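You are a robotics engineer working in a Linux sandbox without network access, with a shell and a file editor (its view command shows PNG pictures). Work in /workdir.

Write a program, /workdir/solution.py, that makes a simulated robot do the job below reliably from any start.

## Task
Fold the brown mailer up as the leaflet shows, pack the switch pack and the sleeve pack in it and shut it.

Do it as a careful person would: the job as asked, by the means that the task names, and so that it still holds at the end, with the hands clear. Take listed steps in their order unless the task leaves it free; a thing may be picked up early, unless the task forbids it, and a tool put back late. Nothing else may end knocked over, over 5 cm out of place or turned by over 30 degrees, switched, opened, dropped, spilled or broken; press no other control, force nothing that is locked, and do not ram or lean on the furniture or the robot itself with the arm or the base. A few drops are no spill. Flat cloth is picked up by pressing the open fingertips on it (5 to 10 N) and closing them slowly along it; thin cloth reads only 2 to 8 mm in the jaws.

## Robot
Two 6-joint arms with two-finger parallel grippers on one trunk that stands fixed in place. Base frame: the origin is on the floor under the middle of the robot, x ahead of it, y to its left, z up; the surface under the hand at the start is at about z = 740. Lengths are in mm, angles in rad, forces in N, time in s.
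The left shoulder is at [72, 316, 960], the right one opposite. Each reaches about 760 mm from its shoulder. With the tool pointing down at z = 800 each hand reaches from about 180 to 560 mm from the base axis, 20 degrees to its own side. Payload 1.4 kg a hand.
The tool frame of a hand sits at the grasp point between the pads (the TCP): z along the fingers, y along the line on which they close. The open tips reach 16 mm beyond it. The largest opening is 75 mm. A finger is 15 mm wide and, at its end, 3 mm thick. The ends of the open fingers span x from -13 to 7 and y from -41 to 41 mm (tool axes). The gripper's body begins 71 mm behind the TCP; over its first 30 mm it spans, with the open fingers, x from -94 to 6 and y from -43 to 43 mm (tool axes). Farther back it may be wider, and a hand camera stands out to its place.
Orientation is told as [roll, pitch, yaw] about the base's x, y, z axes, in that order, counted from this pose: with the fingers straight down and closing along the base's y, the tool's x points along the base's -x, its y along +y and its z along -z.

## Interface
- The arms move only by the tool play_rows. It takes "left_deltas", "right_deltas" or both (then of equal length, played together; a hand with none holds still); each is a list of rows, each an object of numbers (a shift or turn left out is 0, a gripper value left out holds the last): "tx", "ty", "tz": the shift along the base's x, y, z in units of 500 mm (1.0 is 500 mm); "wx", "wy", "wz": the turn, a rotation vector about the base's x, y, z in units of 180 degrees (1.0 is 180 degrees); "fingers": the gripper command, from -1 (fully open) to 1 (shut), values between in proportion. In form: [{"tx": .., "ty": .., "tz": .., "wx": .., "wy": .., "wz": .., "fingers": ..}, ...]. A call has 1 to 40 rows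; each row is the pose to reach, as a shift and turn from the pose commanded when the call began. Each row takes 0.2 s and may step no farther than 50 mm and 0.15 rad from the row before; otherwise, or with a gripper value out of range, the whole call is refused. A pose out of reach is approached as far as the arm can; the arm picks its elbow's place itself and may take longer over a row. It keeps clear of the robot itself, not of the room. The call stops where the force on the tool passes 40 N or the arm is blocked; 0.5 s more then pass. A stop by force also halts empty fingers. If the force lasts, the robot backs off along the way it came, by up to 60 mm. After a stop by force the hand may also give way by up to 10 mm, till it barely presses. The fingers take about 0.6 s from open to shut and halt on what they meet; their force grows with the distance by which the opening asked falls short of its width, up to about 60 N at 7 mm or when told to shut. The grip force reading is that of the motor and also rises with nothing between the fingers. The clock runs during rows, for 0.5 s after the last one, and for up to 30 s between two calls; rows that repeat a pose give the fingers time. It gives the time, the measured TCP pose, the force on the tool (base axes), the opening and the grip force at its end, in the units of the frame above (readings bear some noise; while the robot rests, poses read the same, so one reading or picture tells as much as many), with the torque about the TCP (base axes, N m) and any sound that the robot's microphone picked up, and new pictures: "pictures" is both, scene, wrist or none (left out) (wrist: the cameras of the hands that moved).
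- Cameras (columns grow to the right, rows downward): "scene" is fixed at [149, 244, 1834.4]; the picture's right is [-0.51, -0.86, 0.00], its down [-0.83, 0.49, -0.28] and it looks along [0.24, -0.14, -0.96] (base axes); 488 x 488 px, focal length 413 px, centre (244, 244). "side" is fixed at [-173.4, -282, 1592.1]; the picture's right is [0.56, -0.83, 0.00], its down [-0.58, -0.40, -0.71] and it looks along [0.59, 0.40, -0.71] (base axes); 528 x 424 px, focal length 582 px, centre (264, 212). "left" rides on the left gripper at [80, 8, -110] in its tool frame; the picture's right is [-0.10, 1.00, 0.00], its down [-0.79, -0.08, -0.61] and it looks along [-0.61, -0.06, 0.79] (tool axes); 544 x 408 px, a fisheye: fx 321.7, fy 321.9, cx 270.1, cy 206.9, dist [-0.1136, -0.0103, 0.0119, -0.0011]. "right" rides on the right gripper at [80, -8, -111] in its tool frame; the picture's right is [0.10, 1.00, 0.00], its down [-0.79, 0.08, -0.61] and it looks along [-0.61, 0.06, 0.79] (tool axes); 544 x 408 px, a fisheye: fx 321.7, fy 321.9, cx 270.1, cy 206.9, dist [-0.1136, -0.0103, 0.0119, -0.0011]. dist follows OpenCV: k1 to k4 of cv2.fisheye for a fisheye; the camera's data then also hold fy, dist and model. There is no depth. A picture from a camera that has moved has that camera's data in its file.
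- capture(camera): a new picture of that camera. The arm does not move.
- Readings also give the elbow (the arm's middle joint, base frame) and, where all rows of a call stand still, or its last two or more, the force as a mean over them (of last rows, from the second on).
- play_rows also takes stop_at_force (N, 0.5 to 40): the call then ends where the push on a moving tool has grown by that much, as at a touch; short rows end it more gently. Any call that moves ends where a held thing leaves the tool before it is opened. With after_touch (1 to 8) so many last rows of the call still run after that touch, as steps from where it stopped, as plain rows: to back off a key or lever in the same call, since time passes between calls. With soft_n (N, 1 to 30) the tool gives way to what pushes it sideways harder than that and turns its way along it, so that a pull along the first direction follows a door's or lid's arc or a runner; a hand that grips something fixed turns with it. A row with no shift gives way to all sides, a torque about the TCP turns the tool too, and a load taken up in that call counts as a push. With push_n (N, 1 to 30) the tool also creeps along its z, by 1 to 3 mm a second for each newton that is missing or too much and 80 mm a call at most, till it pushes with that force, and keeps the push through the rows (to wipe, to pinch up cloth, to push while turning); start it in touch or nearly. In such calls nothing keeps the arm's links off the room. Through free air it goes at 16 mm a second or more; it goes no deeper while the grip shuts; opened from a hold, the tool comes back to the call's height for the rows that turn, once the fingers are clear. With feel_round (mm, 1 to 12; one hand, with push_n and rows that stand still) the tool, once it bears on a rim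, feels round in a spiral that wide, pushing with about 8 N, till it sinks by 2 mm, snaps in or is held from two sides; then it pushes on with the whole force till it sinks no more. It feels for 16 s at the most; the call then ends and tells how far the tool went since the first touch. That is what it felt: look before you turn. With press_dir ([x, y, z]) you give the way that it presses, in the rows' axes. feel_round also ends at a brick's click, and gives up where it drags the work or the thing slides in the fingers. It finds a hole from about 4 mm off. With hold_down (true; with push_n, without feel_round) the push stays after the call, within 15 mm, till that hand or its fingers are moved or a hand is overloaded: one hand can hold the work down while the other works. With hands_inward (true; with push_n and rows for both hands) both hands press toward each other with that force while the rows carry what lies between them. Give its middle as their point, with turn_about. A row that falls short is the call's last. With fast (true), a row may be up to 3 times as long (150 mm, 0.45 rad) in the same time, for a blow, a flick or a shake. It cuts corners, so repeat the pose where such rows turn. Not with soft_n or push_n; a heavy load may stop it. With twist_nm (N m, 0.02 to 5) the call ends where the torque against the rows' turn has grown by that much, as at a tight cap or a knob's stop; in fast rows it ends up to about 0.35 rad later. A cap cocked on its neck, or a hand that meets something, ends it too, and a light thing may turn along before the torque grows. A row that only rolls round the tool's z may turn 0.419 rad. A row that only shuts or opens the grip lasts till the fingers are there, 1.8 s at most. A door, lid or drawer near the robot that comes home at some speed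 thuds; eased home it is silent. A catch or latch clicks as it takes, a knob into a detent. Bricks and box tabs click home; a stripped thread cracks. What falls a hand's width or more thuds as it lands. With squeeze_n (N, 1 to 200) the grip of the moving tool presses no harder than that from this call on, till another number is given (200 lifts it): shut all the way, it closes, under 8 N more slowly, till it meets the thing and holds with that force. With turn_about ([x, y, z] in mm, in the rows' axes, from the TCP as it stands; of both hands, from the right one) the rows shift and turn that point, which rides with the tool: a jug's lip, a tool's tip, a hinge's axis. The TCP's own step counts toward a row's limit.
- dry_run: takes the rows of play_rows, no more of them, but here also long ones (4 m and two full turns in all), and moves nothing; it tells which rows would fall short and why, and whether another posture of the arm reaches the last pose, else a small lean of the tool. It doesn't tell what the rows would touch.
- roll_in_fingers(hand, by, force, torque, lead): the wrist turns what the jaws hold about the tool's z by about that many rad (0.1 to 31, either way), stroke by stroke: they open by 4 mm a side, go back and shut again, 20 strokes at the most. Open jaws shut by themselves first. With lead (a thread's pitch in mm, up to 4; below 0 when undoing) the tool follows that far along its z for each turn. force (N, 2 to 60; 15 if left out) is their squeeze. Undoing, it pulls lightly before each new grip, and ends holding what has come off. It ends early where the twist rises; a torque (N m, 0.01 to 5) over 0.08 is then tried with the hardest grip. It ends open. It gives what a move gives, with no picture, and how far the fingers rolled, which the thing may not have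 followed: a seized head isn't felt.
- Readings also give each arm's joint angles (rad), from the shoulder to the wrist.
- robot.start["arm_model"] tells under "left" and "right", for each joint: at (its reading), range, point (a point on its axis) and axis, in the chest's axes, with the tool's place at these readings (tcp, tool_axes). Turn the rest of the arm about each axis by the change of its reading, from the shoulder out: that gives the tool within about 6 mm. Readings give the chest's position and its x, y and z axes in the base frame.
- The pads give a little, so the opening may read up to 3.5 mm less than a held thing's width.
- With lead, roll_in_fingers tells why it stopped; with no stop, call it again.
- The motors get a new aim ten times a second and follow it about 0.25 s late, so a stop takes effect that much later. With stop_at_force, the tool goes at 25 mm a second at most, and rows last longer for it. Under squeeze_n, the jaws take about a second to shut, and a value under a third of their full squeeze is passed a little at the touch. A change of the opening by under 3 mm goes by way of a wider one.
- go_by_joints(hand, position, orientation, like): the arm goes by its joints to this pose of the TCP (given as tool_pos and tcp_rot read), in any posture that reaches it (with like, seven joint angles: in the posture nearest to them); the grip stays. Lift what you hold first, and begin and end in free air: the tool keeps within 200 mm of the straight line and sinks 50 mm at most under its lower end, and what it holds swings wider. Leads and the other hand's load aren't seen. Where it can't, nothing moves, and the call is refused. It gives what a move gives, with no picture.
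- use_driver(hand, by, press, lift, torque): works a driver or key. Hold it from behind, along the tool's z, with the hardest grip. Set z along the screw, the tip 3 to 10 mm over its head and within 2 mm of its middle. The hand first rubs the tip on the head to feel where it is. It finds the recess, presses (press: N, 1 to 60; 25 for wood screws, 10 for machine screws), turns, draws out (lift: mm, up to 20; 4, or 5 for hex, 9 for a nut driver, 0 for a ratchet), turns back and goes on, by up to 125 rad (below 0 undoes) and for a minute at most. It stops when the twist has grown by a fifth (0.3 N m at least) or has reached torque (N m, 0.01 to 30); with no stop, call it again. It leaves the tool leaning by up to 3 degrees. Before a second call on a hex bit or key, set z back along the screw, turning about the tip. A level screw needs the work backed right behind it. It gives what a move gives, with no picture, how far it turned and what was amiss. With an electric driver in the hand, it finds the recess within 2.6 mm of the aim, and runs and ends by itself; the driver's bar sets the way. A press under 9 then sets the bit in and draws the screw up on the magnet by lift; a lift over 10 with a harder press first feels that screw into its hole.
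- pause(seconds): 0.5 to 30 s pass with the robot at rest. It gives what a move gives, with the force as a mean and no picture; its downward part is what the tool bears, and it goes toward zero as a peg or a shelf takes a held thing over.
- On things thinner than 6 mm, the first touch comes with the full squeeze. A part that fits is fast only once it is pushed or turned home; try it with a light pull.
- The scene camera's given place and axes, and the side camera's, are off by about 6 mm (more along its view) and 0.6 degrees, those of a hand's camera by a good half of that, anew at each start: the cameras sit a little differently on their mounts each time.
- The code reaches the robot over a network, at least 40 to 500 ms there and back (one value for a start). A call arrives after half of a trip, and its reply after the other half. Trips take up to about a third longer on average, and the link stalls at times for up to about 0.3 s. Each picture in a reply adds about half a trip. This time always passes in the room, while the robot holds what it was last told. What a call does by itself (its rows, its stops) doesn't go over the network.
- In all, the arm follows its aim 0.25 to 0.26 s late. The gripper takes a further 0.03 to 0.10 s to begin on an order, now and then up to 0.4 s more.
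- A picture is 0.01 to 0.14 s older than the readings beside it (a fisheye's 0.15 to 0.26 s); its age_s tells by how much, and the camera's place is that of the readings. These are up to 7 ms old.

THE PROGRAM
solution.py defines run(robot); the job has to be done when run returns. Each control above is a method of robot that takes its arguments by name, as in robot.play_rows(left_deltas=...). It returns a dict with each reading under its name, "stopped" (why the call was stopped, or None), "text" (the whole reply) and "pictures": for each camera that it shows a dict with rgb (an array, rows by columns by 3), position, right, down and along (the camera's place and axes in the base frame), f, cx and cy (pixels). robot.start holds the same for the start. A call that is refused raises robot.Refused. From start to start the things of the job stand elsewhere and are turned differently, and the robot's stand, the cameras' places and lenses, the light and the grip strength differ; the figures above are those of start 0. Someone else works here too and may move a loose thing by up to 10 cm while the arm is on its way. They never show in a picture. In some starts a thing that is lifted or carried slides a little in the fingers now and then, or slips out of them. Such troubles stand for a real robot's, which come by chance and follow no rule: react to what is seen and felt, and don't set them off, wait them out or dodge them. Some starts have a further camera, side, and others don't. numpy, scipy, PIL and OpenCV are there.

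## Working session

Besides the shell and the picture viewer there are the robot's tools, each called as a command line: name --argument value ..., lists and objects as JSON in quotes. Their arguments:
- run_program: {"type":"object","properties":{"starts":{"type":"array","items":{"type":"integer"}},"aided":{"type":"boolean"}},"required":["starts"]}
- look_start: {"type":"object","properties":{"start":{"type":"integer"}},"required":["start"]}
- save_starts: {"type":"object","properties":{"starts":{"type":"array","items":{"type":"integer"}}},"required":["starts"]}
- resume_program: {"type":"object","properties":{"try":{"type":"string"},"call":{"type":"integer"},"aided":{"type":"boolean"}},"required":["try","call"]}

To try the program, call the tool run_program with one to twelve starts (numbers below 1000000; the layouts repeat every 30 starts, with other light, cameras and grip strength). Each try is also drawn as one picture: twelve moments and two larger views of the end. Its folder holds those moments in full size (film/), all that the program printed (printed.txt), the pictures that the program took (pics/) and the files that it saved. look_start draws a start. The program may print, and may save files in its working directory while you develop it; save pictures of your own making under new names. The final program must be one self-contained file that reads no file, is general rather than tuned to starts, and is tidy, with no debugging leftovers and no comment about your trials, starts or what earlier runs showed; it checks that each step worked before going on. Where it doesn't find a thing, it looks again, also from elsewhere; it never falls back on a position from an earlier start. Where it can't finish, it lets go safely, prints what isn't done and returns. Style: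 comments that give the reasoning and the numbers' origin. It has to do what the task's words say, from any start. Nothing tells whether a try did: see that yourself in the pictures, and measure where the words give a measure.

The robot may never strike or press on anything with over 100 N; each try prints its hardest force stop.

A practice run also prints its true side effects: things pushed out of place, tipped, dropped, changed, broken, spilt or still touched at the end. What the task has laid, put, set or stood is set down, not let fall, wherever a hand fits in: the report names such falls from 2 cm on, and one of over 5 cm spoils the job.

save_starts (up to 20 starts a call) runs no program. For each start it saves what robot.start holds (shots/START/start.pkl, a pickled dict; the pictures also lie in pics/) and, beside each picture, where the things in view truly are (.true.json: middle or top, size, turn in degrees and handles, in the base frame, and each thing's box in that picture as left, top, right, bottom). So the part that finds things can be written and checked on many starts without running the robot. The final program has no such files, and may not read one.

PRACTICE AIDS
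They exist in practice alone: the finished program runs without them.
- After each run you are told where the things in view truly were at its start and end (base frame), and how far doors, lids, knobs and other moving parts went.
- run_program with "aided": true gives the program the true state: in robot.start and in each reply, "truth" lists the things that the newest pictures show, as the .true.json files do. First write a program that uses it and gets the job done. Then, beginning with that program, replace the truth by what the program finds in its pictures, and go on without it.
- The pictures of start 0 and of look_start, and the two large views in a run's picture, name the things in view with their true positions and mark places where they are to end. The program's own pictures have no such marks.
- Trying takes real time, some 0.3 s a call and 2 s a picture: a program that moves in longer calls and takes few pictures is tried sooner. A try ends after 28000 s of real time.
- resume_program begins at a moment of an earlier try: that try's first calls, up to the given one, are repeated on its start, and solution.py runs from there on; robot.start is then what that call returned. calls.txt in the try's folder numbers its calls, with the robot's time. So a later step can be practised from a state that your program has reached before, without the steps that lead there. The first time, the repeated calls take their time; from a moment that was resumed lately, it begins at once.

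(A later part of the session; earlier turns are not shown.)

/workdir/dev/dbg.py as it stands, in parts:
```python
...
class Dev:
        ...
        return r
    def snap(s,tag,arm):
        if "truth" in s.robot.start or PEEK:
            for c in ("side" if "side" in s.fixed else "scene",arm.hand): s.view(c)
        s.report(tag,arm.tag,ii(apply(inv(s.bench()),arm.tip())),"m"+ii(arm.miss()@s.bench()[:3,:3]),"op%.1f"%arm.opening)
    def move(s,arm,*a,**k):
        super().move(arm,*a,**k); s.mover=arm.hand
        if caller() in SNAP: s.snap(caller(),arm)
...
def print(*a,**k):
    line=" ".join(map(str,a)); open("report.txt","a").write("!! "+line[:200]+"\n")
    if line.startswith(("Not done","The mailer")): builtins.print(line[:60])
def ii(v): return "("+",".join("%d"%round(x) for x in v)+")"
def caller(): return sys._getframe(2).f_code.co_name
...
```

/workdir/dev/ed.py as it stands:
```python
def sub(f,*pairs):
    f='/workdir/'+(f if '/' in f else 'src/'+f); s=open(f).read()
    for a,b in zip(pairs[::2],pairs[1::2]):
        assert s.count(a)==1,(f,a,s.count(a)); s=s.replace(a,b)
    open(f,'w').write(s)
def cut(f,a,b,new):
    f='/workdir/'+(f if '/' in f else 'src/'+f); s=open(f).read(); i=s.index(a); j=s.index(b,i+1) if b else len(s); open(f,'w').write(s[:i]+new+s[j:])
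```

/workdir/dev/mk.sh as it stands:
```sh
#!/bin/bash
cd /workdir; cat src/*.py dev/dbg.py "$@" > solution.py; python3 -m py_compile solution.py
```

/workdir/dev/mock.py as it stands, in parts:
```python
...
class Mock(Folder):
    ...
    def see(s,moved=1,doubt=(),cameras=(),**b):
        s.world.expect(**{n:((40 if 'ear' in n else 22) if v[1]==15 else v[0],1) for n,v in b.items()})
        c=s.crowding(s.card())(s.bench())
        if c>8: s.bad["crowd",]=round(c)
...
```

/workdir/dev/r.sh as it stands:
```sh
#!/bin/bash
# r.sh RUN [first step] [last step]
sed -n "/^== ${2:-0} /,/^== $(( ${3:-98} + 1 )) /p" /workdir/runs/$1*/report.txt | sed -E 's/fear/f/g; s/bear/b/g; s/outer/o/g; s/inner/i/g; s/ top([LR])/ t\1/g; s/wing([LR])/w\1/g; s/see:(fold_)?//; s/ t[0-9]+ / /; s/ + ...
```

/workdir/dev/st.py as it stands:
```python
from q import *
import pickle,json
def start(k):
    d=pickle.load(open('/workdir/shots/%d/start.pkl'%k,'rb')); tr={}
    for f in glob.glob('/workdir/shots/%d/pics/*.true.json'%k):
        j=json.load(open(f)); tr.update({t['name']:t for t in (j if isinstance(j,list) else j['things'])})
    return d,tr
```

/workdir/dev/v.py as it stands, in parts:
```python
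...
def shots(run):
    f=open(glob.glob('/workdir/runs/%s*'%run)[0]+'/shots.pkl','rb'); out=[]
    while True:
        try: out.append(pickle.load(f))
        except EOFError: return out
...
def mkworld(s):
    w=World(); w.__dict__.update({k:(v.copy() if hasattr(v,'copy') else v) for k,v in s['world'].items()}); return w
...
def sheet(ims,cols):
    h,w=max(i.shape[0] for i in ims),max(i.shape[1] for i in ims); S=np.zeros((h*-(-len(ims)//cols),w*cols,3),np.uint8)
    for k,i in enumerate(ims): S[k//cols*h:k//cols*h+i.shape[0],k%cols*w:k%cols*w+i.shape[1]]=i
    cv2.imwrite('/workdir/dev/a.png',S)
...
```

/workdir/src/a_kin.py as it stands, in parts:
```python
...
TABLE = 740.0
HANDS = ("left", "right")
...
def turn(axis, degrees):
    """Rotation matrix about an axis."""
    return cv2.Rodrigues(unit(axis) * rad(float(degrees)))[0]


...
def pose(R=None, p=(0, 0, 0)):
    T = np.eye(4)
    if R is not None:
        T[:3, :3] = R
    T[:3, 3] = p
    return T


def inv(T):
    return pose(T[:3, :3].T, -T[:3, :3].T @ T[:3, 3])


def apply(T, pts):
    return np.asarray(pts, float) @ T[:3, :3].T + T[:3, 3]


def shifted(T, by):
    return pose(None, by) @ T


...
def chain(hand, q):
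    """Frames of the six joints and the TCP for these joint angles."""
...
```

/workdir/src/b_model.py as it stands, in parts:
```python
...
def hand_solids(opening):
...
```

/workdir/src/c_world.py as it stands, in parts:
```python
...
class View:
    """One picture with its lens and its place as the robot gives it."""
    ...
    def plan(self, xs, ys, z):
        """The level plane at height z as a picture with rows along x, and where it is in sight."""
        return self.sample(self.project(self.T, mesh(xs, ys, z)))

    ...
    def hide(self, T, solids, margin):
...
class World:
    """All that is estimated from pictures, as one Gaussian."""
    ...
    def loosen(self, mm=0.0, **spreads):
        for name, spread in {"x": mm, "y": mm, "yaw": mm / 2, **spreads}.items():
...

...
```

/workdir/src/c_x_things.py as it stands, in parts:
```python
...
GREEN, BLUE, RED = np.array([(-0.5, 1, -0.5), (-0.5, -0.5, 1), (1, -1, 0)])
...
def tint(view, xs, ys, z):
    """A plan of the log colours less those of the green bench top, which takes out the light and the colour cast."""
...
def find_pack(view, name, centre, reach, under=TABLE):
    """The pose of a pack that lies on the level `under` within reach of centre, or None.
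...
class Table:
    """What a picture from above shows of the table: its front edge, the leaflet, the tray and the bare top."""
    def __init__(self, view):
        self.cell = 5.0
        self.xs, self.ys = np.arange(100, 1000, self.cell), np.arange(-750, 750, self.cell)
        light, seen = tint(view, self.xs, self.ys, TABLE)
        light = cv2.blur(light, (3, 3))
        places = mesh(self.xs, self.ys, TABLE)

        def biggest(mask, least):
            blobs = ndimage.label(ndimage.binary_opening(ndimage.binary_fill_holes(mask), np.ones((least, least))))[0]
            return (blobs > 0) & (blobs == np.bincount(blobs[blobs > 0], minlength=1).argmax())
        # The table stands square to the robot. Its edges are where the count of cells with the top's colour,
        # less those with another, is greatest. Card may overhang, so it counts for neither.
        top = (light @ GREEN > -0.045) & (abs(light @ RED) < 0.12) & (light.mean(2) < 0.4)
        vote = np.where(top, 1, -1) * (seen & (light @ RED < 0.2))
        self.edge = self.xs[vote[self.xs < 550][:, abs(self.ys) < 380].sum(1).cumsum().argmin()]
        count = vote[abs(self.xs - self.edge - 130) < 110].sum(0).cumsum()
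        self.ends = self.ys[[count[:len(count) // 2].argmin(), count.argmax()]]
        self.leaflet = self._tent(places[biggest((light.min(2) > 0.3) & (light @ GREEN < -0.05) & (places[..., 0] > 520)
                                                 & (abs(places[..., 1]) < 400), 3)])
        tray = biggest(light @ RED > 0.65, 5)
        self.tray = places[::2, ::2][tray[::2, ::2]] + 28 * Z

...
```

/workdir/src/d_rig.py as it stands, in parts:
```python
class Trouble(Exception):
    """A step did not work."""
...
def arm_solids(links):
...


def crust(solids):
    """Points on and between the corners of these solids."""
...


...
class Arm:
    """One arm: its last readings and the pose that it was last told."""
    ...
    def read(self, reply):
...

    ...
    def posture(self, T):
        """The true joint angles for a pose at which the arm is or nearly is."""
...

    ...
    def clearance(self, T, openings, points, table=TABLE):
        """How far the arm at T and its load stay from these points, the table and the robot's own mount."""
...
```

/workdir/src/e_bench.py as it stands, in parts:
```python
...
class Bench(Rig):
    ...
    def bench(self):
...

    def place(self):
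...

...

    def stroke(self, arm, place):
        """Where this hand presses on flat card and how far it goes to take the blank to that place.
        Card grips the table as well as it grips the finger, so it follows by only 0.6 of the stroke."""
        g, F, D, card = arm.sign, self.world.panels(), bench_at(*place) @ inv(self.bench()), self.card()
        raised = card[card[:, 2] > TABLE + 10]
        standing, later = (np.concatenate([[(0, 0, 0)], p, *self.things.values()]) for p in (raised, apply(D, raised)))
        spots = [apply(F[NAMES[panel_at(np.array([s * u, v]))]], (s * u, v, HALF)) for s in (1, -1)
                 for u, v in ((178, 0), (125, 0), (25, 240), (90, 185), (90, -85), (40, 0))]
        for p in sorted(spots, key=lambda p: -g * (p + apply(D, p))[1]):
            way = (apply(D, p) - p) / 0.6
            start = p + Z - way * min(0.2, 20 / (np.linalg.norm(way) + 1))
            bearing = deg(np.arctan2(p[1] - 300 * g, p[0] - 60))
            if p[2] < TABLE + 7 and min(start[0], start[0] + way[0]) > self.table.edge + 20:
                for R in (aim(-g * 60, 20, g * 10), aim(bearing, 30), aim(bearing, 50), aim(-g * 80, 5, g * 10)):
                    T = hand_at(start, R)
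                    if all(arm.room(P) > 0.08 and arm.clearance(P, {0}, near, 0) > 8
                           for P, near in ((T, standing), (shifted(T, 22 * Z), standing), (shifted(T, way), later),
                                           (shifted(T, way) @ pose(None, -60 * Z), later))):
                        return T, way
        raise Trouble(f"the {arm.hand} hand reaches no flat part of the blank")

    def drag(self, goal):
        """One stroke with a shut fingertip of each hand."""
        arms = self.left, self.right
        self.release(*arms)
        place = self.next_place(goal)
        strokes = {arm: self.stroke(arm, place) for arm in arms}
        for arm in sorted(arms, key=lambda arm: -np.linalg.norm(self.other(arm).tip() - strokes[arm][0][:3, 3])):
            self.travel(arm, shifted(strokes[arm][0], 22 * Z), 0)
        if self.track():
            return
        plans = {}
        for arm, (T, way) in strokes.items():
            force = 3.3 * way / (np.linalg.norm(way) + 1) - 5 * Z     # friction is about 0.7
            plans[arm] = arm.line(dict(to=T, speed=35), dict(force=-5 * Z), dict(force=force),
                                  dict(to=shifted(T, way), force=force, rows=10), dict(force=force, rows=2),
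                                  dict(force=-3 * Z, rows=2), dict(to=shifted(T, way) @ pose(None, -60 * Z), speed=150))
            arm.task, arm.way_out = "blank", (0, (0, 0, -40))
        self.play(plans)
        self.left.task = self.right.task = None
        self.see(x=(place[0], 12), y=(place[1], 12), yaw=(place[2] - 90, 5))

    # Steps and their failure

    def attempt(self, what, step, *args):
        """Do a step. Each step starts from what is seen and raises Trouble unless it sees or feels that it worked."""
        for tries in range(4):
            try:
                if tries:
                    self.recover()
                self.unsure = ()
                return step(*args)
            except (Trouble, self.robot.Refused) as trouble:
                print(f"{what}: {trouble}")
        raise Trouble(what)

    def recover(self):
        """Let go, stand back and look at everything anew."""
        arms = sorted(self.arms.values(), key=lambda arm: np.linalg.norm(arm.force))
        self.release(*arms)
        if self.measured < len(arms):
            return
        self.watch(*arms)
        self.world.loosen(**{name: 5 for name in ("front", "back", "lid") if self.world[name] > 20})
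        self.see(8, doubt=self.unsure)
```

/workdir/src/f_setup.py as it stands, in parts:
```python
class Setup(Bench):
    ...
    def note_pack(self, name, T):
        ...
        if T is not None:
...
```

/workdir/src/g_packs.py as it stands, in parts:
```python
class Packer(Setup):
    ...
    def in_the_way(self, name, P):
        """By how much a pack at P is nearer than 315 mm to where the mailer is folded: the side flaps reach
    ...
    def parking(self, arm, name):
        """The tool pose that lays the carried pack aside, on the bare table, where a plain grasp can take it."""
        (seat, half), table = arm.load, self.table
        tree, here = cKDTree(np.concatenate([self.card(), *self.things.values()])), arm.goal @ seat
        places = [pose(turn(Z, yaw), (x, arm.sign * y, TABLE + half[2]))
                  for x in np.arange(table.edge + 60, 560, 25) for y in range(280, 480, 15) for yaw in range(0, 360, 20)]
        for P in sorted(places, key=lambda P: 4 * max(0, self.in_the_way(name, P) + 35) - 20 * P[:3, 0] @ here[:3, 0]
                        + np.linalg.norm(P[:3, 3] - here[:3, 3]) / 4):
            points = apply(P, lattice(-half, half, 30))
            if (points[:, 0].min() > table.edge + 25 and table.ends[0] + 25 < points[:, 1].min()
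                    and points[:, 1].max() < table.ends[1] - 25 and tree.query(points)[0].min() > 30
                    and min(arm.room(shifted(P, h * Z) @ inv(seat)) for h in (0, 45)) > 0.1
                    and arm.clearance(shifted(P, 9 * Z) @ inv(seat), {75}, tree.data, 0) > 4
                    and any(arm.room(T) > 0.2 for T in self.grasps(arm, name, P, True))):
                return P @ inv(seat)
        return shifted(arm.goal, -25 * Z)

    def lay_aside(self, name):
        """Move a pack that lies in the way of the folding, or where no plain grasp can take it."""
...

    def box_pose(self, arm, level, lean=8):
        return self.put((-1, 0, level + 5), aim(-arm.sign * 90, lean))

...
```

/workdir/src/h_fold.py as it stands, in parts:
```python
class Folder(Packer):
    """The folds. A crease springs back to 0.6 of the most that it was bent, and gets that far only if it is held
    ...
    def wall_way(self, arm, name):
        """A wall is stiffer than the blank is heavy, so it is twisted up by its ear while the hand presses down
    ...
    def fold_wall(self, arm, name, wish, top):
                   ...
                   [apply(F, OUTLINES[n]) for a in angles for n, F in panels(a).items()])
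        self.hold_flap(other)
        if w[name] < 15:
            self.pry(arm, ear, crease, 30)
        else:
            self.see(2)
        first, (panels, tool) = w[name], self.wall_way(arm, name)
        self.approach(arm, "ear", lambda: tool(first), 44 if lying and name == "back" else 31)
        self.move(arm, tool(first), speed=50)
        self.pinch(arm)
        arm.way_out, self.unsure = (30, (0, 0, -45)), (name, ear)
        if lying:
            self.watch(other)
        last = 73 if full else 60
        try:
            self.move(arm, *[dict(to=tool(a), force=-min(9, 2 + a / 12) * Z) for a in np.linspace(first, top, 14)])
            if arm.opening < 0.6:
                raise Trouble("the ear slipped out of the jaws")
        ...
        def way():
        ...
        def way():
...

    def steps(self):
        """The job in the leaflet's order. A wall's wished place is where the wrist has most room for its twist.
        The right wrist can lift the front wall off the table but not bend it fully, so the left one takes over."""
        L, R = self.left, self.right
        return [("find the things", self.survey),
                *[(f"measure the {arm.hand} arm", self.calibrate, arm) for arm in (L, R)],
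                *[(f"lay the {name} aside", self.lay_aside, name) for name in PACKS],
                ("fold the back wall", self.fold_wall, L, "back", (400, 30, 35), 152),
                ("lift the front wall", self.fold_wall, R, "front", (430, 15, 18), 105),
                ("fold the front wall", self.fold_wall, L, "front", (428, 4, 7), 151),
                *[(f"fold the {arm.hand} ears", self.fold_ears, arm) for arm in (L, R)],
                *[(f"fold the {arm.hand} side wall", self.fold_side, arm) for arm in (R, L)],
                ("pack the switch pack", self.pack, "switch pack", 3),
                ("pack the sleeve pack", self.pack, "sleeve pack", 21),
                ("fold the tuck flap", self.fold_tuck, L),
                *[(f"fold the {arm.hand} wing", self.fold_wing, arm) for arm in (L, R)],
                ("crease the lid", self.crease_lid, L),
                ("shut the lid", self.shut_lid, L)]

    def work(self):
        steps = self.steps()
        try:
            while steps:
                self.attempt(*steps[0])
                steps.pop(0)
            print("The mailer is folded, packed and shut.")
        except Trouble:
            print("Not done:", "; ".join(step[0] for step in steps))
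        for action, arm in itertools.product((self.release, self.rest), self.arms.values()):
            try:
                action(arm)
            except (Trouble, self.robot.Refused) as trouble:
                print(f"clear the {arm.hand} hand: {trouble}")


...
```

View /workdir/dev/a.png

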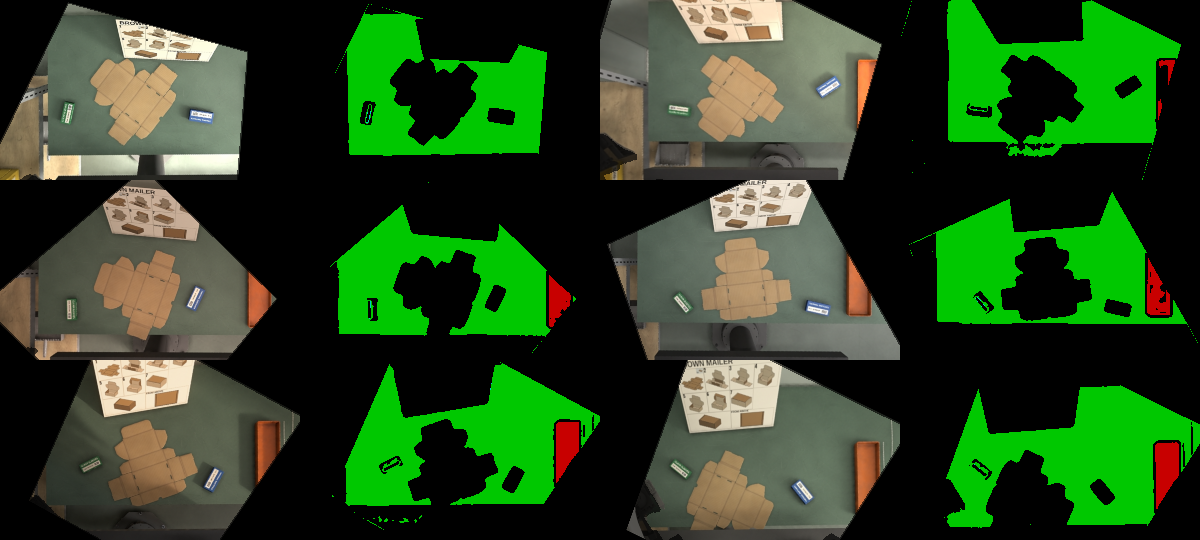

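```bash
cd /workdir; for x in 079_start37:117 079_start37:222 079_start32:126 077_start35:155 077_start35:175 077_start42:144; do r=${x%:*}; n=${x#*:}; grep -B3 "# $n " runs/$r/report.txt | grep -v '^!!' | tail -1 | cut -c1-50; grep -E "^($((n-1))|$n) r" runs/$r/joints.txt | awk -F'|' '{print $1,$6,$7,$8}'; grep -A2 "# $n " runs/$r/report.txt | grep -v '^!!' | head -1 | cut -c1-50; done
```

```text
115 t225 see:pry 1.00 | 450,8,19 e(7,-1,-0) bearR=
116 r 37   F   0.00   0.00   0.00   felt   0.90   0.50   1.60   miss  -2.28  -0.23  -0.70 
117 r  5   F   0.00   0.00   0.00   felt   0.40  -1.50  -0.10   miss  -2.73  -1.26   2.01 
128 t261 see:fold_wall 0.93 | 451,-2,9 e(7,-1,-0) 
216 t505 see:right_back 0.84 | 419,4,0 e(9,-2,-1) 
221 r  4   F   0.00   0.00  -8.00   felt   2.00   0.50   5.50   miss   3.24  -2.27  -0.70 
222 r 20   F   0.00   0.00   0.00   felt  -0.40  -2.00   0.40   miss  -5.38  -1.51  -2.78 
228 t540 see:fold_side 0.92 | 419,5,1 e(7,-2,-0) f
124 t263 see:pry 0.99 | 434,3,18 e(-1,0,-0) bearR=
125 r 39   F   0.00   0.00   0.00   felt   1.80  -0.40  -0.40   miss  -2.38  -0.26  -1.40 
126 r  6   F   0.00   0.00   0.00   felt   0.50   0.30  -0.10   miss  -1.44  -2.23   2.45 
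137 t300 see:fold_wall 0.95 | 438,-9,8 e(0,1,-0) f
== 6 lift the front wall
155 r 24   F   0.00   0.00   0.00   felt   0.10  -0.60  -0.30   miss -107.40  26.06 -49.25 
159 t348 see:drag 0.90 | 407,16,18 e(-13,8,1) bear
173 t376 see:pry 1.00 | 439,14,18 e(-14,9,1) fearR
174 r 39   F   0.00   0.00   0.00   felt   1.10   0.50   2.70   miss  -2.59  -1.53  -2.37 
175 r  6   F   0.00   0.00   0.00   felt  -0.20   0.20   0.80   miss  -2.88  -2.15   1.24 
186 t414 see:fold_wall 0.93 | 443,1,8 e(-13,9,1) f
142 t297 see:pry 0.98 | 447,1,15 e(-7,10,1) bearR=
143 r 39   F   0.00   0.00   0.00   felt   0.60   1.20   1.10   miss  -3.71   0.70  -0.83 
144 r  6   F   0.00   0.00   0.00   felt  -0.50  -0.80  -0.40   miss  -1.23  -0.44  -0.22 
155 t333 see:fold_wall 0.93 | 446,-11,5 e(-8,10,1)
```

```bash
cd /workdir/dev; python3 - <<'E'
from v import *
for r,n in (('079_start37',115),('079_start32',124),('079_start46',None),('079_start48',None)):
    S=shots(r); s=[x for x in S if x['n']==n][0] if n else [x for x in S if x['tag']=='see:pry' and x['world']['x'][World.INDEX['fearR']]>25][0]
    f=Folder.__new__(Folder); f.world=mkworld(s); a=Arm.__new__(Arm); a.__dict__.update(s['full']['right']); a.world=f.world
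    p,tool=f.wall_way(a,'front'); T=tool(f.world['front'])
    for op in (31,0):
        z=apply(T,hand_solids(op))[...,2].min(1)-TABLE; print(r,op,z.round(0),[round(x[:,2].min()-TABLE) for x in arm_solids(chain('right',a.posture(T)))],s['truth'].get('fearR'))
print(T.round(2)); print(apply(inv(f.bench())@T,[(0,15.5,16),(0,-15.5,16)]))
E
cd ..; grep -E "^(15[2-7]) " runs/077_start35/joints.txt | awk -F'|' '{print $1,$8,$9}'; bash dev/r.sh 077_start35 5 6 | cut -c1-120 | tail -12
```

```text
079_start37 31 [25. 41. 53. 62. 67.  0. 14. 19. 23. 29. 25. 60. 39. 14.] [164, 139, 77, 47] 38.1
079_start37 0 [14. 30. 41. 50. 56. 12. 25. 31. 34. 40. 25. 60. 39. 14.] [164, 139, 77, 47] 38.1
079_start32 31 [25. 41. 53. 62. 67.  0. 14. 19. 23. 29. 25. 60. 39. 14.] [164, 139, 80, 49] 37.2
079_start32 0 [14. 30. 41. 50. 56. 12. 25. 31. 34. 40. 25. 60. 39. 14.] [164, 139, 80, 49] 37.2
079_start46 31 [25. 41. 53. 62. 67.  0. 14. 19. 23. 29. 25. 60. 38. 14.] [164, 142, 78, 48] 37.0
079_start46 0 [14. 30. 41. 50. 56. 12. 25. 31. 34. 40. 25. 60. 38. 14.] [164, 142, 78, 48] 37.0
079_start48 31 [25. 41. 53. 61. 67.  0. 14. 19. 23. 28. 25. 60. 38. 13.] [164, 145, 82, 52] 37.7
079_start48 0 [14. 29. 41. 50. 56. 12. 25. 31. 34. 40. 25. 60. 38. 13.] [164, 145, 82, 52] 37.7
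[[  -0.88   -0.22    0.42  384.59]
 [   0.19    0.63    0.75 -136.33]
 [  -0.43    0.74   -0.51  764.39]
 [   0.      0.      0.      1.  ]]
[[ -94.52  -95.98   27.71]
 [ -94.5  -116.72    4.67]]
152 l  8   miss  -0.44  -0.22  -0.08   q   0.23   0.27   2.36   0.15   1.30  -0.63
153 r 14   miss  -0.75  -1.43  -1.09   q   0.48   0.29   2.46  -0.14   1.59   0.07
155 l 24   miss   7.48  16.88 -55.39   q   0.24   0.35   2.38   0.06   1.30  -0.61
155 r 24   miss -107.40  26.06 -49.25   q   0.45   0.40   2.42  -0.22   1.58   0.04
156 l 17   miss  -2.73   1.79  -1.99   q   0.31   0.16   2.33   0.28   1.32  -0.55
156 r 17   miss  -1.91  -0.98   0.97   q   0.26   0.50   1.94   0.18   1.49  -0.13
150 wall 0.92 357,35,3 e(-13,7,1) bL=5 bR=-11/-1 wL=-18
ck 151 t334
== 6 lift the front wall
!!    # 155 stopped in row 10 (right hand): the force on the tool passed its limit at 40 N (the readings are from after 
159 drag 0.90 407,16,18 e(-13,8,1) bR=-11/-6
166 drag 0.95 441,14,18 e(-13,9,1) bR=-11/-6
171 pry 0.99 440,15,18 e(-14,10,1) 
173 pry 1.00 439,14,18 e(-14,9,1) fR=36
!!    # 175 stopped in row 6 (right hand): the force on the tool passed its limit at 40 N (the readings are from after t
186 wall 0.93 443,1,8 e(-13,9,1) fR=17
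ck 187 t417
== 7 fold the front wall
```

```bash
cd /workdir/dev; python3 - <<'E'
from ed import *
sub('h_fold.py','''        self.move(arm, tool(first), speed=50)
''','''        # The jaws narrow once the ear is between them, or the lower finger would meet the table.
        self.move(arm, tool(first) @ pose(None, -20 * Z), dict(open=18, rows=2), tool(first), speed=50)
''','''        for action, arm in itertools.product((self.release, self.rest), self.arms.values()):
            try:
                action(arm)
            except (Trouble, self.robot.Refused) as trouble:
                print(f"clear the {arm.hand} hand: {trouble}")
''','''        for action in (self.release, self.rest):
            try:
                self.with_both(action)
            except (Trouble, self.robot.Refused) as trouble:
                print(f"clear the hands: {trouble}")
''')
cut('e_bench.py','    def recover(self)',None,'''    def with_both(self, action):
        """Each arm does this, the one that holds the box down last. If the first is hemmed in, it waits its turn."""
        first, second = sorted(self.arms.values(), key=lambda arm: np.linalg.norm(arm.force))
        try:
            action(first)
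        except Trouble:
            action(second)
            action(first)
        else:
            action(second)

    def recover(self):
        """Let go, stand back and look at everything anew."""
        self.with_both(self.release)
        if self.measured < len(self.arms):
            return
        self.with_both(self.watch)
        self.world.loosen(**{name: 5 for name in ("front", "back", "lid") if self.world[name] > 20})
        self.see(8, doubt=self.unsure)
''')
sub('e_bench.py','''    def stroke(self, arm, place):
        """Where this hand presses on flat card and how far it goes to take the blank to that place.
''','''    def strokes(self, arm, place):
        """Where this hand can press on flat card, best first, and how far it then goes to take the blank to that place.
''','''                        return T, way
        raise Trouble(f"the {arm.hand} hand reaches no flat part of the blank")
''','''                        yield T, way

    def pair_of_strokes(self, place):
        """The best strokes of the two hands with which the arms stay 4 cm apart."""
        L, R = self.left, self.right

        def apart(left, right):
            solids = [*apply(right, hand_solids(0)), *arm_solids(chain(R.hand, R.posture(right)))]
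            return left[1, 3] > right[1, 3] and L.clearance(left, {0}, crust(solids), 0, walls=False) > 40
        pairs = itertools.product(*(enumerate(self.strokes(arm, place)) for arm in (L, R)))
        for (_, a), (_, b) in sorted(pairs, key=lambda pair: pair[0][0] + pair[1][0]):
            if apart(a[0], b[0]) and apart(shifted(*a), shifted(*b)):
                return {L: a, R: b}
        raise Trouble("the hands reach no flat part of the blank")
''','''        strokes = {arm: self.stroke(arm, place) for arm in arms}
''','''        strokes = self.pair_of_strokes(place)
''')
sub('e_bench.py','''            solids = [*apply(right, hand_solids(0)), *arm_solids(chain(R.hand, R.posture(right)))]
            return left[1, 3] > right[1, 3] and L.clearance(left, {0}, crust(solids), 0, walls=False) > 40
''','''            a, b = (crust([*apply(T, hand_solids(0)), *arm_solids(chain(arm.hand, arm.posture(T)))])
                    for arm, T in ((L, left), (R, right)))
            return left[1, 3] > right[1, 3] and cKDTree(a).query(b, distance_upper_bound=50)[0].min() > 50
''','stay 4 cm apart','stay 5 cm apart')
sub('c_x_things.py','''        # less those with another, is greatest. Card may overhang, so it counts for neither.
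        top = (light @ GREEN > -0.045) & (abs(light @ RED) < 0.12) & (light.mean(2) < 0.4)
        vote = np.where(top, 1, -1) * (seen & (light @ RED < 0.2))
        self.edge = self.xs[vote[self.xs < 550][:, abs(self.ys) < 380].sum(1).cumsum().argmin()]
        count = vote[abs(self.xs - self.edge - 130) < 110].sum(0).cumsum()
''','''        # less those with another, is greatest. Card may overhang, so it counts for neither. A much lighter green
        # is the floor in front, but to the sides it may be sunlight on the top.
        green, pale = (light @ GREEN > -0.045) & (abs(light @ RED) < 0.12), light.mean(2) > 0.4
        vote = np.where(green & ~pale, 1, -1) * (seen & (light @ RED < 0.2))
        self.edge = self.xs[vote[self.xs < 550][:, abs(self.ys) < 380].sum(1).cumsum().argmin()]
        count = (vote * ~(green & pale))[abs(self.xs - self.edge - 130) < 110].sum(0).cumsum()
        self.unseen = places[~seen][::7]
''')
sub('g_packs.py','''        for P in sorted(places, key=lambda P: 4 * max(0, self.in_the_way(name, P) + 35) - 20 * P[:3, 0] @ here[:3, 0]
                        + np.linalg.norm(P[:3, 3] - here[:3, 3]) / 4):
''','''        unseen = cKDTree(np.r_[[(0, 0, 0)], table.unseen])

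        def cost(P):    # out of the way and in the scene camera's sight, with little carrying and turning
            return (4 * max(0, self.in_the_way(name, P) + 35) + 2 * max(0, 70 - unseen.query(P[:3, 3])[0])
                    + np.linalg.norm(P[:3, 3] - here[:3, 3]) / 4 - 20 * P[:3, 0] @ here[:3, 0])
        for P in sorted(places, key=cost):
''')
E
python3 - <<'E'
from st import *
for k in range(30):
    s,tr=start(k); v=View('scene',s['pictures']['scene']); w=World()
    for h in HANDS: v.hide(v.T,Arm(h,w,s).solids(),3)
    t=Table(v); print(k,t.edge,t.ends.astype(int),end=' | ')
E
python3 mock.py 20 5 19 1 16 | cut -c1-200
```

```text
0 185.0 [-750  600] | 1 260.0 [-750  650] | 2 270.0 [-470  555] | 3 275.0 [-750  615] | 4 220.0 [-750  300] | 5 190.0 [-750  385] | 6 205.0 [-750  380] | 7 165.0 [-750  430] | 8 285.0 [-750  460] | 9 245.0 [-485  555] | 10 215.0 [-750  505] | 11 215.0 [-750  570] | 12 180.0 [-750  650] | 13 245.0 [-260  540] | 14 235.0 [-480  450] | 15 180.0 [-750  445] | 16 285.0 [-475  560] | 17 275.0 [-750  560] | 18 270.0 [-655  480] | 19 280.0 [-750  445] | 20 280.0 [-745  575] | 21 315.0 [-750  515] | 22 215.0 [-750  430] | 23 280.0 [-750  565] | 24 285.0 [-750  605] | 25 230.0 [-455  540] | 26 280.0 [-590  495] | 27 270.0 [-750  390] | 28 235.0 [-750  620] | 29 235.0 [-490  435] | start 20
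   edge 280 near 743  t1024 cpu 29
start 5
   edge 190 near 684  t1086 cpu 31
start 19
   edge 280 near 799  t1056 cpu 27
start 1
   edge 260 near 750  t1053 cpu 27
start 16
   edge 285 near 778  t1037 cpu 28
```

```bash
cd /workdir/dev; python3 - <<'E'
from st import *
from v import sheet
ims=[]
for k in (13,4,6,27):
    s,tr=start(k); v=View('scene',s['pictures']['scene']); w=World()
    for h in HANDS: v.hide(v.T,Arm(h,w,s).solids(),3)
    t=Table(v); light,seen=tint(v,t.xs,t.ys,TABLE); light=cv2.blur(light,(3,3))
    a=v.plan(t.xs,t.ys,TABLE)[0][...,::-1].astype(np.uint8); a[~seen]//=3
    b=np.dstack([(light @ GREEN > -0.045)&seen,(light @ GREEN > -0.045) & (abs(light @ RED) < 0.12)&seen,light.mean(2)>0.4]).astype(np.uint8)*200
    ims+=[a[::-1,::-1],b[::-1,::-1]]
sheet(ims,4)
E
```

```text
(no output)
```

View /workdir/dev/a.png

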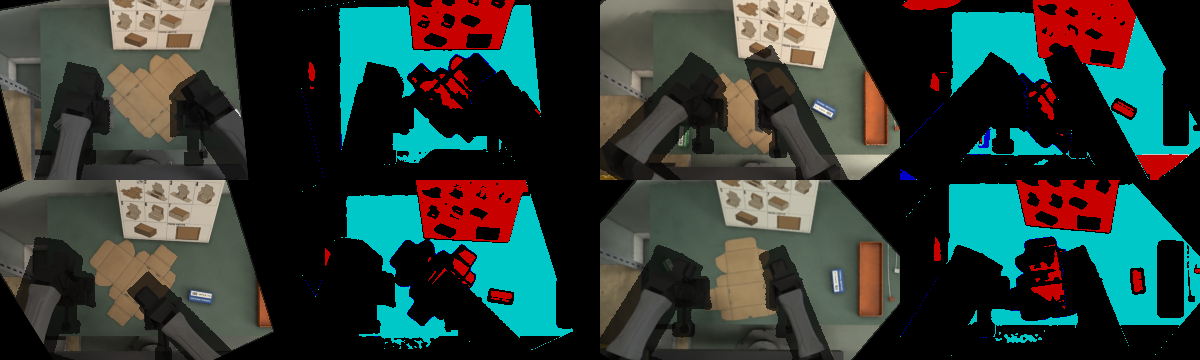

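```bash
cd /workdir/dev; python3 - <<'E'
from ed import *
sub('g_packs.py','''    def box_pose(self''','''    def mind_packs(self):
        """Look from above whether someone has shifted a pack that is waiting, and keep it out of the way."""
        waiting = {name: P for name, P in self.packs.items() if P is not None}
        view = self.view("scene") if waiting else None
        for name, P in waiting.items():
            seen = find_pack(view, name, P[:3, 3], 130)
            if seen is not None and np.linalg.norm(seen[:3, 3] - P[:3, 3]) > 35:
                self.note_pack(name, seen)
                self.lay_aside(name)

    def box_pose(self''')
sub('e_bench.py','''                self.unsure = ()
                return step''','''                self.unsure = ()
                if self.measured == len(self.arms):
                    self.mind_packs()
                return step''')
s=open('/workdir/src/e_bench.py').read(); i=s.index('\n    # Steps and their failure'); part=s[i:]; open('/workdir/src/e_bench.py','w').write(s[:i])
sub('h_fold.py','''
    def steps(self):''',part+'''
    def steps(self):''')
sub('dev/dbg.py','''    def snap(s,tag,arm):''','''    def note_pack(s,name,T):
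        P=s.packs.get(name)
        if P is not None and T is not None and np.linalg.norm(P[:3,3]-T[:3,3])>14: print("PACK SHIFT",caller(),name,ii(P[:2,3]),ii(T[:2,3]),s.robot.n)
        super().note_pack(name,T)
    def locate(s,name):
        print("locate",caller(),name,s.robot.n); super().locate(name)
    def snap(s,tag,arm):''')
E
python3 mock.py 13 | cut -c1-200; cd ..; bash dev/mk.sh; rm -rf runs/0[0-5]*/pics runs/06*/pics; df -h /workdir | tail -1
```

```text
start 13
  !! fold the right side wall the hands reach no flat part of the blank [405.  42.   0.] ['bring', 'bring', 'drag', 'drag', 'pair_of_strokes']
   edge 245 near 755  t483 cpu 19
/dev/vda        252G  6.0G   76G   8% /
```

run_program --starts '[40,41,43,44,45,47,51,52,53,54,55,57]' --aided true

```text
start 40: the program ran to its end; ended at 1144 s after 453 calls; force stops 0; side effects: none; picture: runs/080_start40/film.png
truly, at the start (base frame, mm): brown mailer middle [368.0, 95.0, 742.0], turned -111.0 degrees; switch pack middle [349.0, -347.0, 749.0], turned 149.0 degrees; brown mailer inside top [372.0, 94.0, 743.0], turned -111.0 degrees; sleeve pack middle [510.0, 352.0, 748.0], turned -170.0 degrees; brown mailer right wall top middle [310.0, -52.0, 742.0], turned to -0.0 degrees (shut 90.0, open 0.0); brown mailer right inner wall middle [298.0, -83.0, 742.0], turned to -0.0 degrees (shut 90.0, open 0.0); brown mailer right outer wall middle [323.0, -20.0, 742.0], turned to -0.0 degrees (shut 90.0, open 0.0); brown mailer right front ear middle [246.0, 20.0, 742.0], turned to -0.0 degrees (shut 90.0, open 0.0); brown mailer right back ear middle [406.0, -43.0, 742.0], turned to -0.0 degrees (shut 90.0, open 0.0); brown mailer front wall middle [287.0, 127.0, 742.0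], turned to -0.0 degrees (shut 90.0, open 0.0); brown mailer back wall middle [449.0, 64.0, 742.0], turned to -0.0 degrees (shut 90.0, open 0.0); brown mailer right lid wing middle [491.0, -65.0, 742.0], turned to -0.0 degrees (shut 90.0, open 0.0); brown mailer left front ear middle [330.0, 234.0, 742.0], turned to -0.0 degrees (shut 90.0, open 0.0); brown mailer lid middle [528.0, 32.0, 742.0], turned to 0.0 degrees (shut 90.0, open 0.0); brown mailer left inner wall middle [438.0, 273.0, 742.0], turned to -0.0 degrees (shut 90.0, open 0.0); brown mailer left outer wall middle [413.0, 211.0, 742.0], turned to -0.0 degrees (shut 90.0, open 0.0)
truly, at the end (base frame, mm): brown mailer middle [421.0, 3.0, 741.0], turned -91.0 degrees; scrap tray middle [455.0, -590.0, 754.0], turned -90.0 degrees; rusty switch middle [360.0, -700.0, 744.0], turned -85.0 degrees; brown mailer left wall top middle [422.0, 93.0, 803.0], turned to 85.2 degrees (shut 90.0, open 0.0); brown mailer right wall top middle [419.0, -87.0, 803.0], turned to 88.9 degrees (shut 90.0, open 0.0); brown mailer left outer wall middle [422.0, 96.0, 772.0], turned to 89.6 degrees (shut 90.0, open 0.0); brown mailer right outer wall middle [419.0, -91.0, 772.0], turned to 89.5 degrees (shut 90.0, open 0.0); brown mailer left inner wall middle [422.0, 89.0, 773.0], turned to 94.1 degrees (shut 90.0, open 0.0); brown mailer right inner wall middle [419.0, -84.0, 773.0], turned to 90.4 degrees (shut 90.0, open 0.0); switch lead middle [505.0, -687.0, 742.0]; bright switch middle [500.0, -725.0, 744.0], turned -96.0 degrees; brown mailer front wall middle [364.0, 4.0, 772.0], turned to 89.1 degrees (shut 90.0, open 0.0); brown mailer tuck flap middle [367.0, 4.0, 771.0], turned to 88.2 degrees (shut 90.0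, open 0.0); brown mailer lid middle [421.0, 3.0, 800.0], turned to 91.4 degrees (shut 90.0, open 0.0)
truly, parts that move: brown mailer right wall top turns from 90 (shut) to 0 (open) degrees: -0 at the start, -0.9 to 98.3 on the way, 88.9 at the end; brown mailer right inner wall turns from 90 (shut) to 0 (open) degrees: -0 at the start, -0.1 to 111.3 on the way, 90.4 at the end; brown mailer right outer wall turns from 90 (shut) to 0 (open) degrees: -0 at the start, -8.5 to 90.4 on the way, 89.5 at the end; brown mailer right front ear turns from 90 (shut) to 0 (open) degrees: -0 at the start, -29.4 to 152.9 on the way, 89.5 at the end; brown mailer right back ear turns from 90 (shut) to 0 (open) degrees: -0 at the start, -26.3 to 147.1 on the way, 89.5 at the end; brown mailer front wall turns from 90 (shut) to 0 (open) degrees: -0 at the start, -0 to 148.1 on the way, 89.1 at the end; brown mailer back wall turns from 90 (shut) to 0 (open) degrees: -0 at the start, -0.1 to 147.1 on the way, 91 at the end; brown mailer right lid wing turns from 90 (shut) to 0 (open) degrees: -0 at the start, -0 to 153.4 on the way, 91.4 at the end
The mailer is folded, packed and shut.

start 41: the program ran to its end; ended at 1212 s after 504 calls; force stops 0; side effects: none; picture: runs/080_start41/film.png
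truly, at the start (base frame, mm): brown mailer middle [424.0, -9.0, 742.0], turned -51.0 degrees; switch pack middle [539.0, -273.0, 749.0], turned -59.0 degrees; brown mailer inside top [427.0, -6.0, 743.0], turned -51.0 degrees; sleeve pack middle [487.0, 331.0, 748.0], turned -177.0 degrees; scrap tray middle [455.0, -540.0, 754.0], turned -90.0 degrees; rusty switch middle [360.0, -650.0, 744.0], turned -85.0 degrees; switch lead middle [505.0, -637.0, 742.0]; brown mailer left inner wall middle [304.0, 140.0, 742.0], turned to -0.0 degrees (shut 90.0, open 0.0); bright switch middle [500.0, -675.0, 744.0], turned -96.0 degrees; brown mailer left wall top middle [325.0, 114.0, 742.0], turned to -0.0 degrees (shut 90.0, open 0.0); brown mailer left back ear middle [419.0, 134.0, 742.0], turned to -0.0 degrees (shut 90.0, open 0.0); brown mailer left lid wing middle [493.0, 181.0, 742.0], turned to -0.0 degrees (shut 90.0, open 0.0); brown mailer right front ear middle [429.0, -152.0, 742.0], turned to -0.0 degrees (shut 90.0, open 0.0); brown mailer left outer wall middle [346.0, 88.0, 742.0], turned to -0.0 degrees (shut 90.0, open 0.0)
truly, at the end (base frame, mm): brown mailer middle [434.0, 3.0, 741.0], turned -93.0 degrees; sleeve pack middle [433.0, 1.0, 769.0], turned 87.0 degrees; scrap tray middle [455.0, -540.0, 754.0], turned -90.0 degrees; rusty switch middle [360.0, -650.0, 744.0], turned -85.0 degrees; switch lead middle [505.0, -637.0, 742.0]; brown mailer left wall top middle [439.0, 93.0, 803.0], turned to 85.1 degrees (shut 90.0, open 0.0); brown mailer left lid wing middle [435.0, 85.0, 817.0], turned to 89.5 degrees (shut 90.0, open 0.0); brown mailer right wall top middle [429.0, -87.0, 803.0], turned to 87.2 degrees (shut 90.0, open 0.0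); brown mailer right lid wing middle [427.0, -78.0, 817.0], turned to 91.3 degrees (shut 90.0, open 0.0); brown mailer left outer wall middle [439.0, 96.0, 772.0], turned to 89.6 degrees (shut 90.0, open 0.0); brown mailer right outer wall middle [429.0, -90.0, 772.0], turned to 89.6 degrees (shut 90.0, open 0.0); bright switch middle [500.0, -675.0, 744.0], turned -96.0 degrees; brown mailer left inner wall middle [439.0, 89.0, 773.0], turned to 94.2 degrees (shut 90.0, open 0.0); brown mailer right inner wall middle [429.0, -83.0, 773.0], turned to 92.1 degrees (shut 90.0, open 0.0); brown mailer tuck flap middle [375.0, 6.0, 859.0], turned to 53.9 degrees (shut 90.0, open 0.0); brown mailer front wall middle [377.0, 6.0, 772.0], turned to 89.3 degrees (shut 90.0, open 0.0)
truly, parts that move: brown mailer left inner wall turns from 90 (shut) to 0 (open) degrees: -0 at the start, -1.6 to 111.2 on the way, 94.2 at the end; brown mailer left wall top turns from 90 (shut) to 0 (open) degrees: -0 at the start, -0.7 to 98.3 on the way, 85.1 at the end; brown mailer left back ear turns from 90 (shut) to 0 (open) degrees: -0 at the start, -22.6 to 139.3 on the way, 89.5 at the end; brown mailer left lid wing turns from 90 (shut) to 0 (open) degrees: -0 at the start, -38.3 to 150 on the way, 89.5 at the end; brown mailer right front ear turns from 90 (shut) to 0 (open) degrees: -0 at the start, -27.9 to 156.2 on the way, 89.5 at the end; brown mailer left outer wall turns from 90 (shut) to 0 (open) degrees: -0 at the start, -0.1 to 90 on the way, 89.6 at the end; brown mailer back wall turns from 90 (shut) to 0 (open) degrees: -0 at the start, -0.2 to 147.4 on the way, 91.3 at the end; brown mailer right back ear turns from 90 (shut) to 0 (open) degrees: -0 at the start,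 -27.3 to 142.7 on the way, 89.4 at the end
Not done: shut the lid

start 43: the program ran to its end; ended at 333 s after 159 calls; force stops 0; side effects: none; picture: runs/080_start43/film.png
truly, at the start (base frame, mm): brown mailer middle [459.0, 46.0, 742.0], turned -137.0 degrees; switch pack middle [384.0, -263.0, 749.0], turned -144.0 degrees; brown mailer inside top [461.0, 43.0, 743.0], turned -137.0 degrees; sleeve pack middle [370.0, 447.0, 748.0], turned 133.0 degrees; brown mailer right inner wall middle [319.0, -84.0, 742.0], turned to -0.0 degrees (shut 90.0, open 0.0); brown mailer right wall top middle [343.0, -62.0, 742.0], turned to -0.0 degrees (shut 90.0, open 0.0); brown mailer right outer wall middle [368.0, -39.0, 742.0], turned to -0.0 degrees (shut 90.0, open 0.0); brown mailer front wall middle [399.0, 109.0, 742.0], turned to -0.0 degrees (shut 90.0, open 0.0); brown mailer right back ear middle [433.0, -95.0, 742.0], turned to -0.0 degrees (shut 90.0, open 0.0); brown mailer right front ear middle [316.0, 30.0, 742.0], turned to -0.0 degrees (shut 90.0, open 0.0); brown mailer left front ear middle [484.0, 187.0, 742.0], turned to -0.0 degrees (shut 90.0, open 0.0); brown mailer right lid wing middle [501.0, -152.0, 742.0], turned to -0.0 degrees (shut 90.0, open 0.0); brown mailer left outer wall middle [549.0, 131.0, 742.0], turned to -0.0 degrees (shut 90.0, open 0.0); brown mailer back wall middle [518.0, -18.0, 742.0], turned to -0.0 degrees (shut 90.0, open 0.0); brown mailer left wall top middle [574.0, 154.0, 742.0], turned to -0.0 degrees (shut 90.0, open 0.0); brown mailer left inner wall middle [598.0, 177.0, 742.0], turned to -0.0 degrees (shut 90.0, open 0.0)
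truly, at the end (base frame, mm): brown mailer middle [398.0, 35.0, 742.0], turned -58.0 degrees; switch pack middle [390.0, -367.0, 749.0], turned -180.0 degrees; brown mailer inside top [401.0, 37.0, 743.0], turned -58.0 degrees; sleeve pack middle [370.0, 447.0, 748.0], turned 133.0 degrees; scrap tray middle [455.0, -540.0, 754.0], turned -90.0 degrees; brown mailer left inner wall middle [295.0, 197.0, 742.0], turned to -0.0 degrees (shut 90.0, open 0.0); brown mailer left wall top middle [313.0, 169.0, 742.0], turned to -0.1 degrees (shut 90.0, open 0.0); rusty switch middle [360.0, -650.0, 744.0], turned -85.0 degrees; brown mailer left back ear middle [410.0, 176.0, 752.0], turned to 24.9 degrees (shut 90.0, open 0.0); brown mailer left outer wall middle [331.0, 140.0, 742.0], turned to 0.0 degrees (shut 90.0, open 0.0); brown mailer left lid wing middle [488.0, 216.0, 742.0], turned to 0.0 degrees (shut 90.0, open 0.0); brown mailer right front ear middle [387.0, -108.0, 742.0], turned to 1.3 degrees (shut 90.0, open 0.0); switch lead middle [505.0, -637.0, 742.0]; brown mailer left front ear middle [264.0, 86.0, 742.0], turned to 0.1 degrees (shut 90.0, open 0.0); bright switch middle [500.0, -675.0, 744.0], turned -96.0 degrees; brown mailer right inner wall middle [500.0, -126.0, 742.0], turned to 0.2 degrees (shut 90.0, open 0.0)
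truly, parts that move: brown mailer right inner wall turns from 90 (shut) to 0 (open) degrees: -0 at the start, -0.1 to 0.3 on the way, 0.2 at the end; brown mailer right wall top turns from 90 (shut) to 0 (open) degrees: -0 at the start, -0.2 to 0.2 on the way, -0.1 at the end; brown mailer right outer wall turns from 90 (shut) to 0 (open) degrees: -0 at the start, -0.1 to -0 on the way, -0 at the end; brown mailer front wall turns from 90 (shut) to 0 (open) degrees: -0 at the start, -0 to 0.2 on the way, 0.1 at the end; brown mailer right back ear turns from 90 (shut) to 0 (open) degrees: -0 at the start, -0 to 1.4 on the way, 1.3 at the end; brown mailer right front ear turns from 90 (shut) to 0 (open) degrees: -0 at the start, -0 to 1.3 on the way, 1.3 at the end; brown mailer left front ear turns from 90 (shut) to 0 (open) degrees: -0 at the start, -0 to 0.1 on the way, 0.1 at the end; brown mailer right lid wing turns from 90 (shut) to 0 (open) degrees: -0 at the start, -0 to 1.1 on the way, 1.1 at the end
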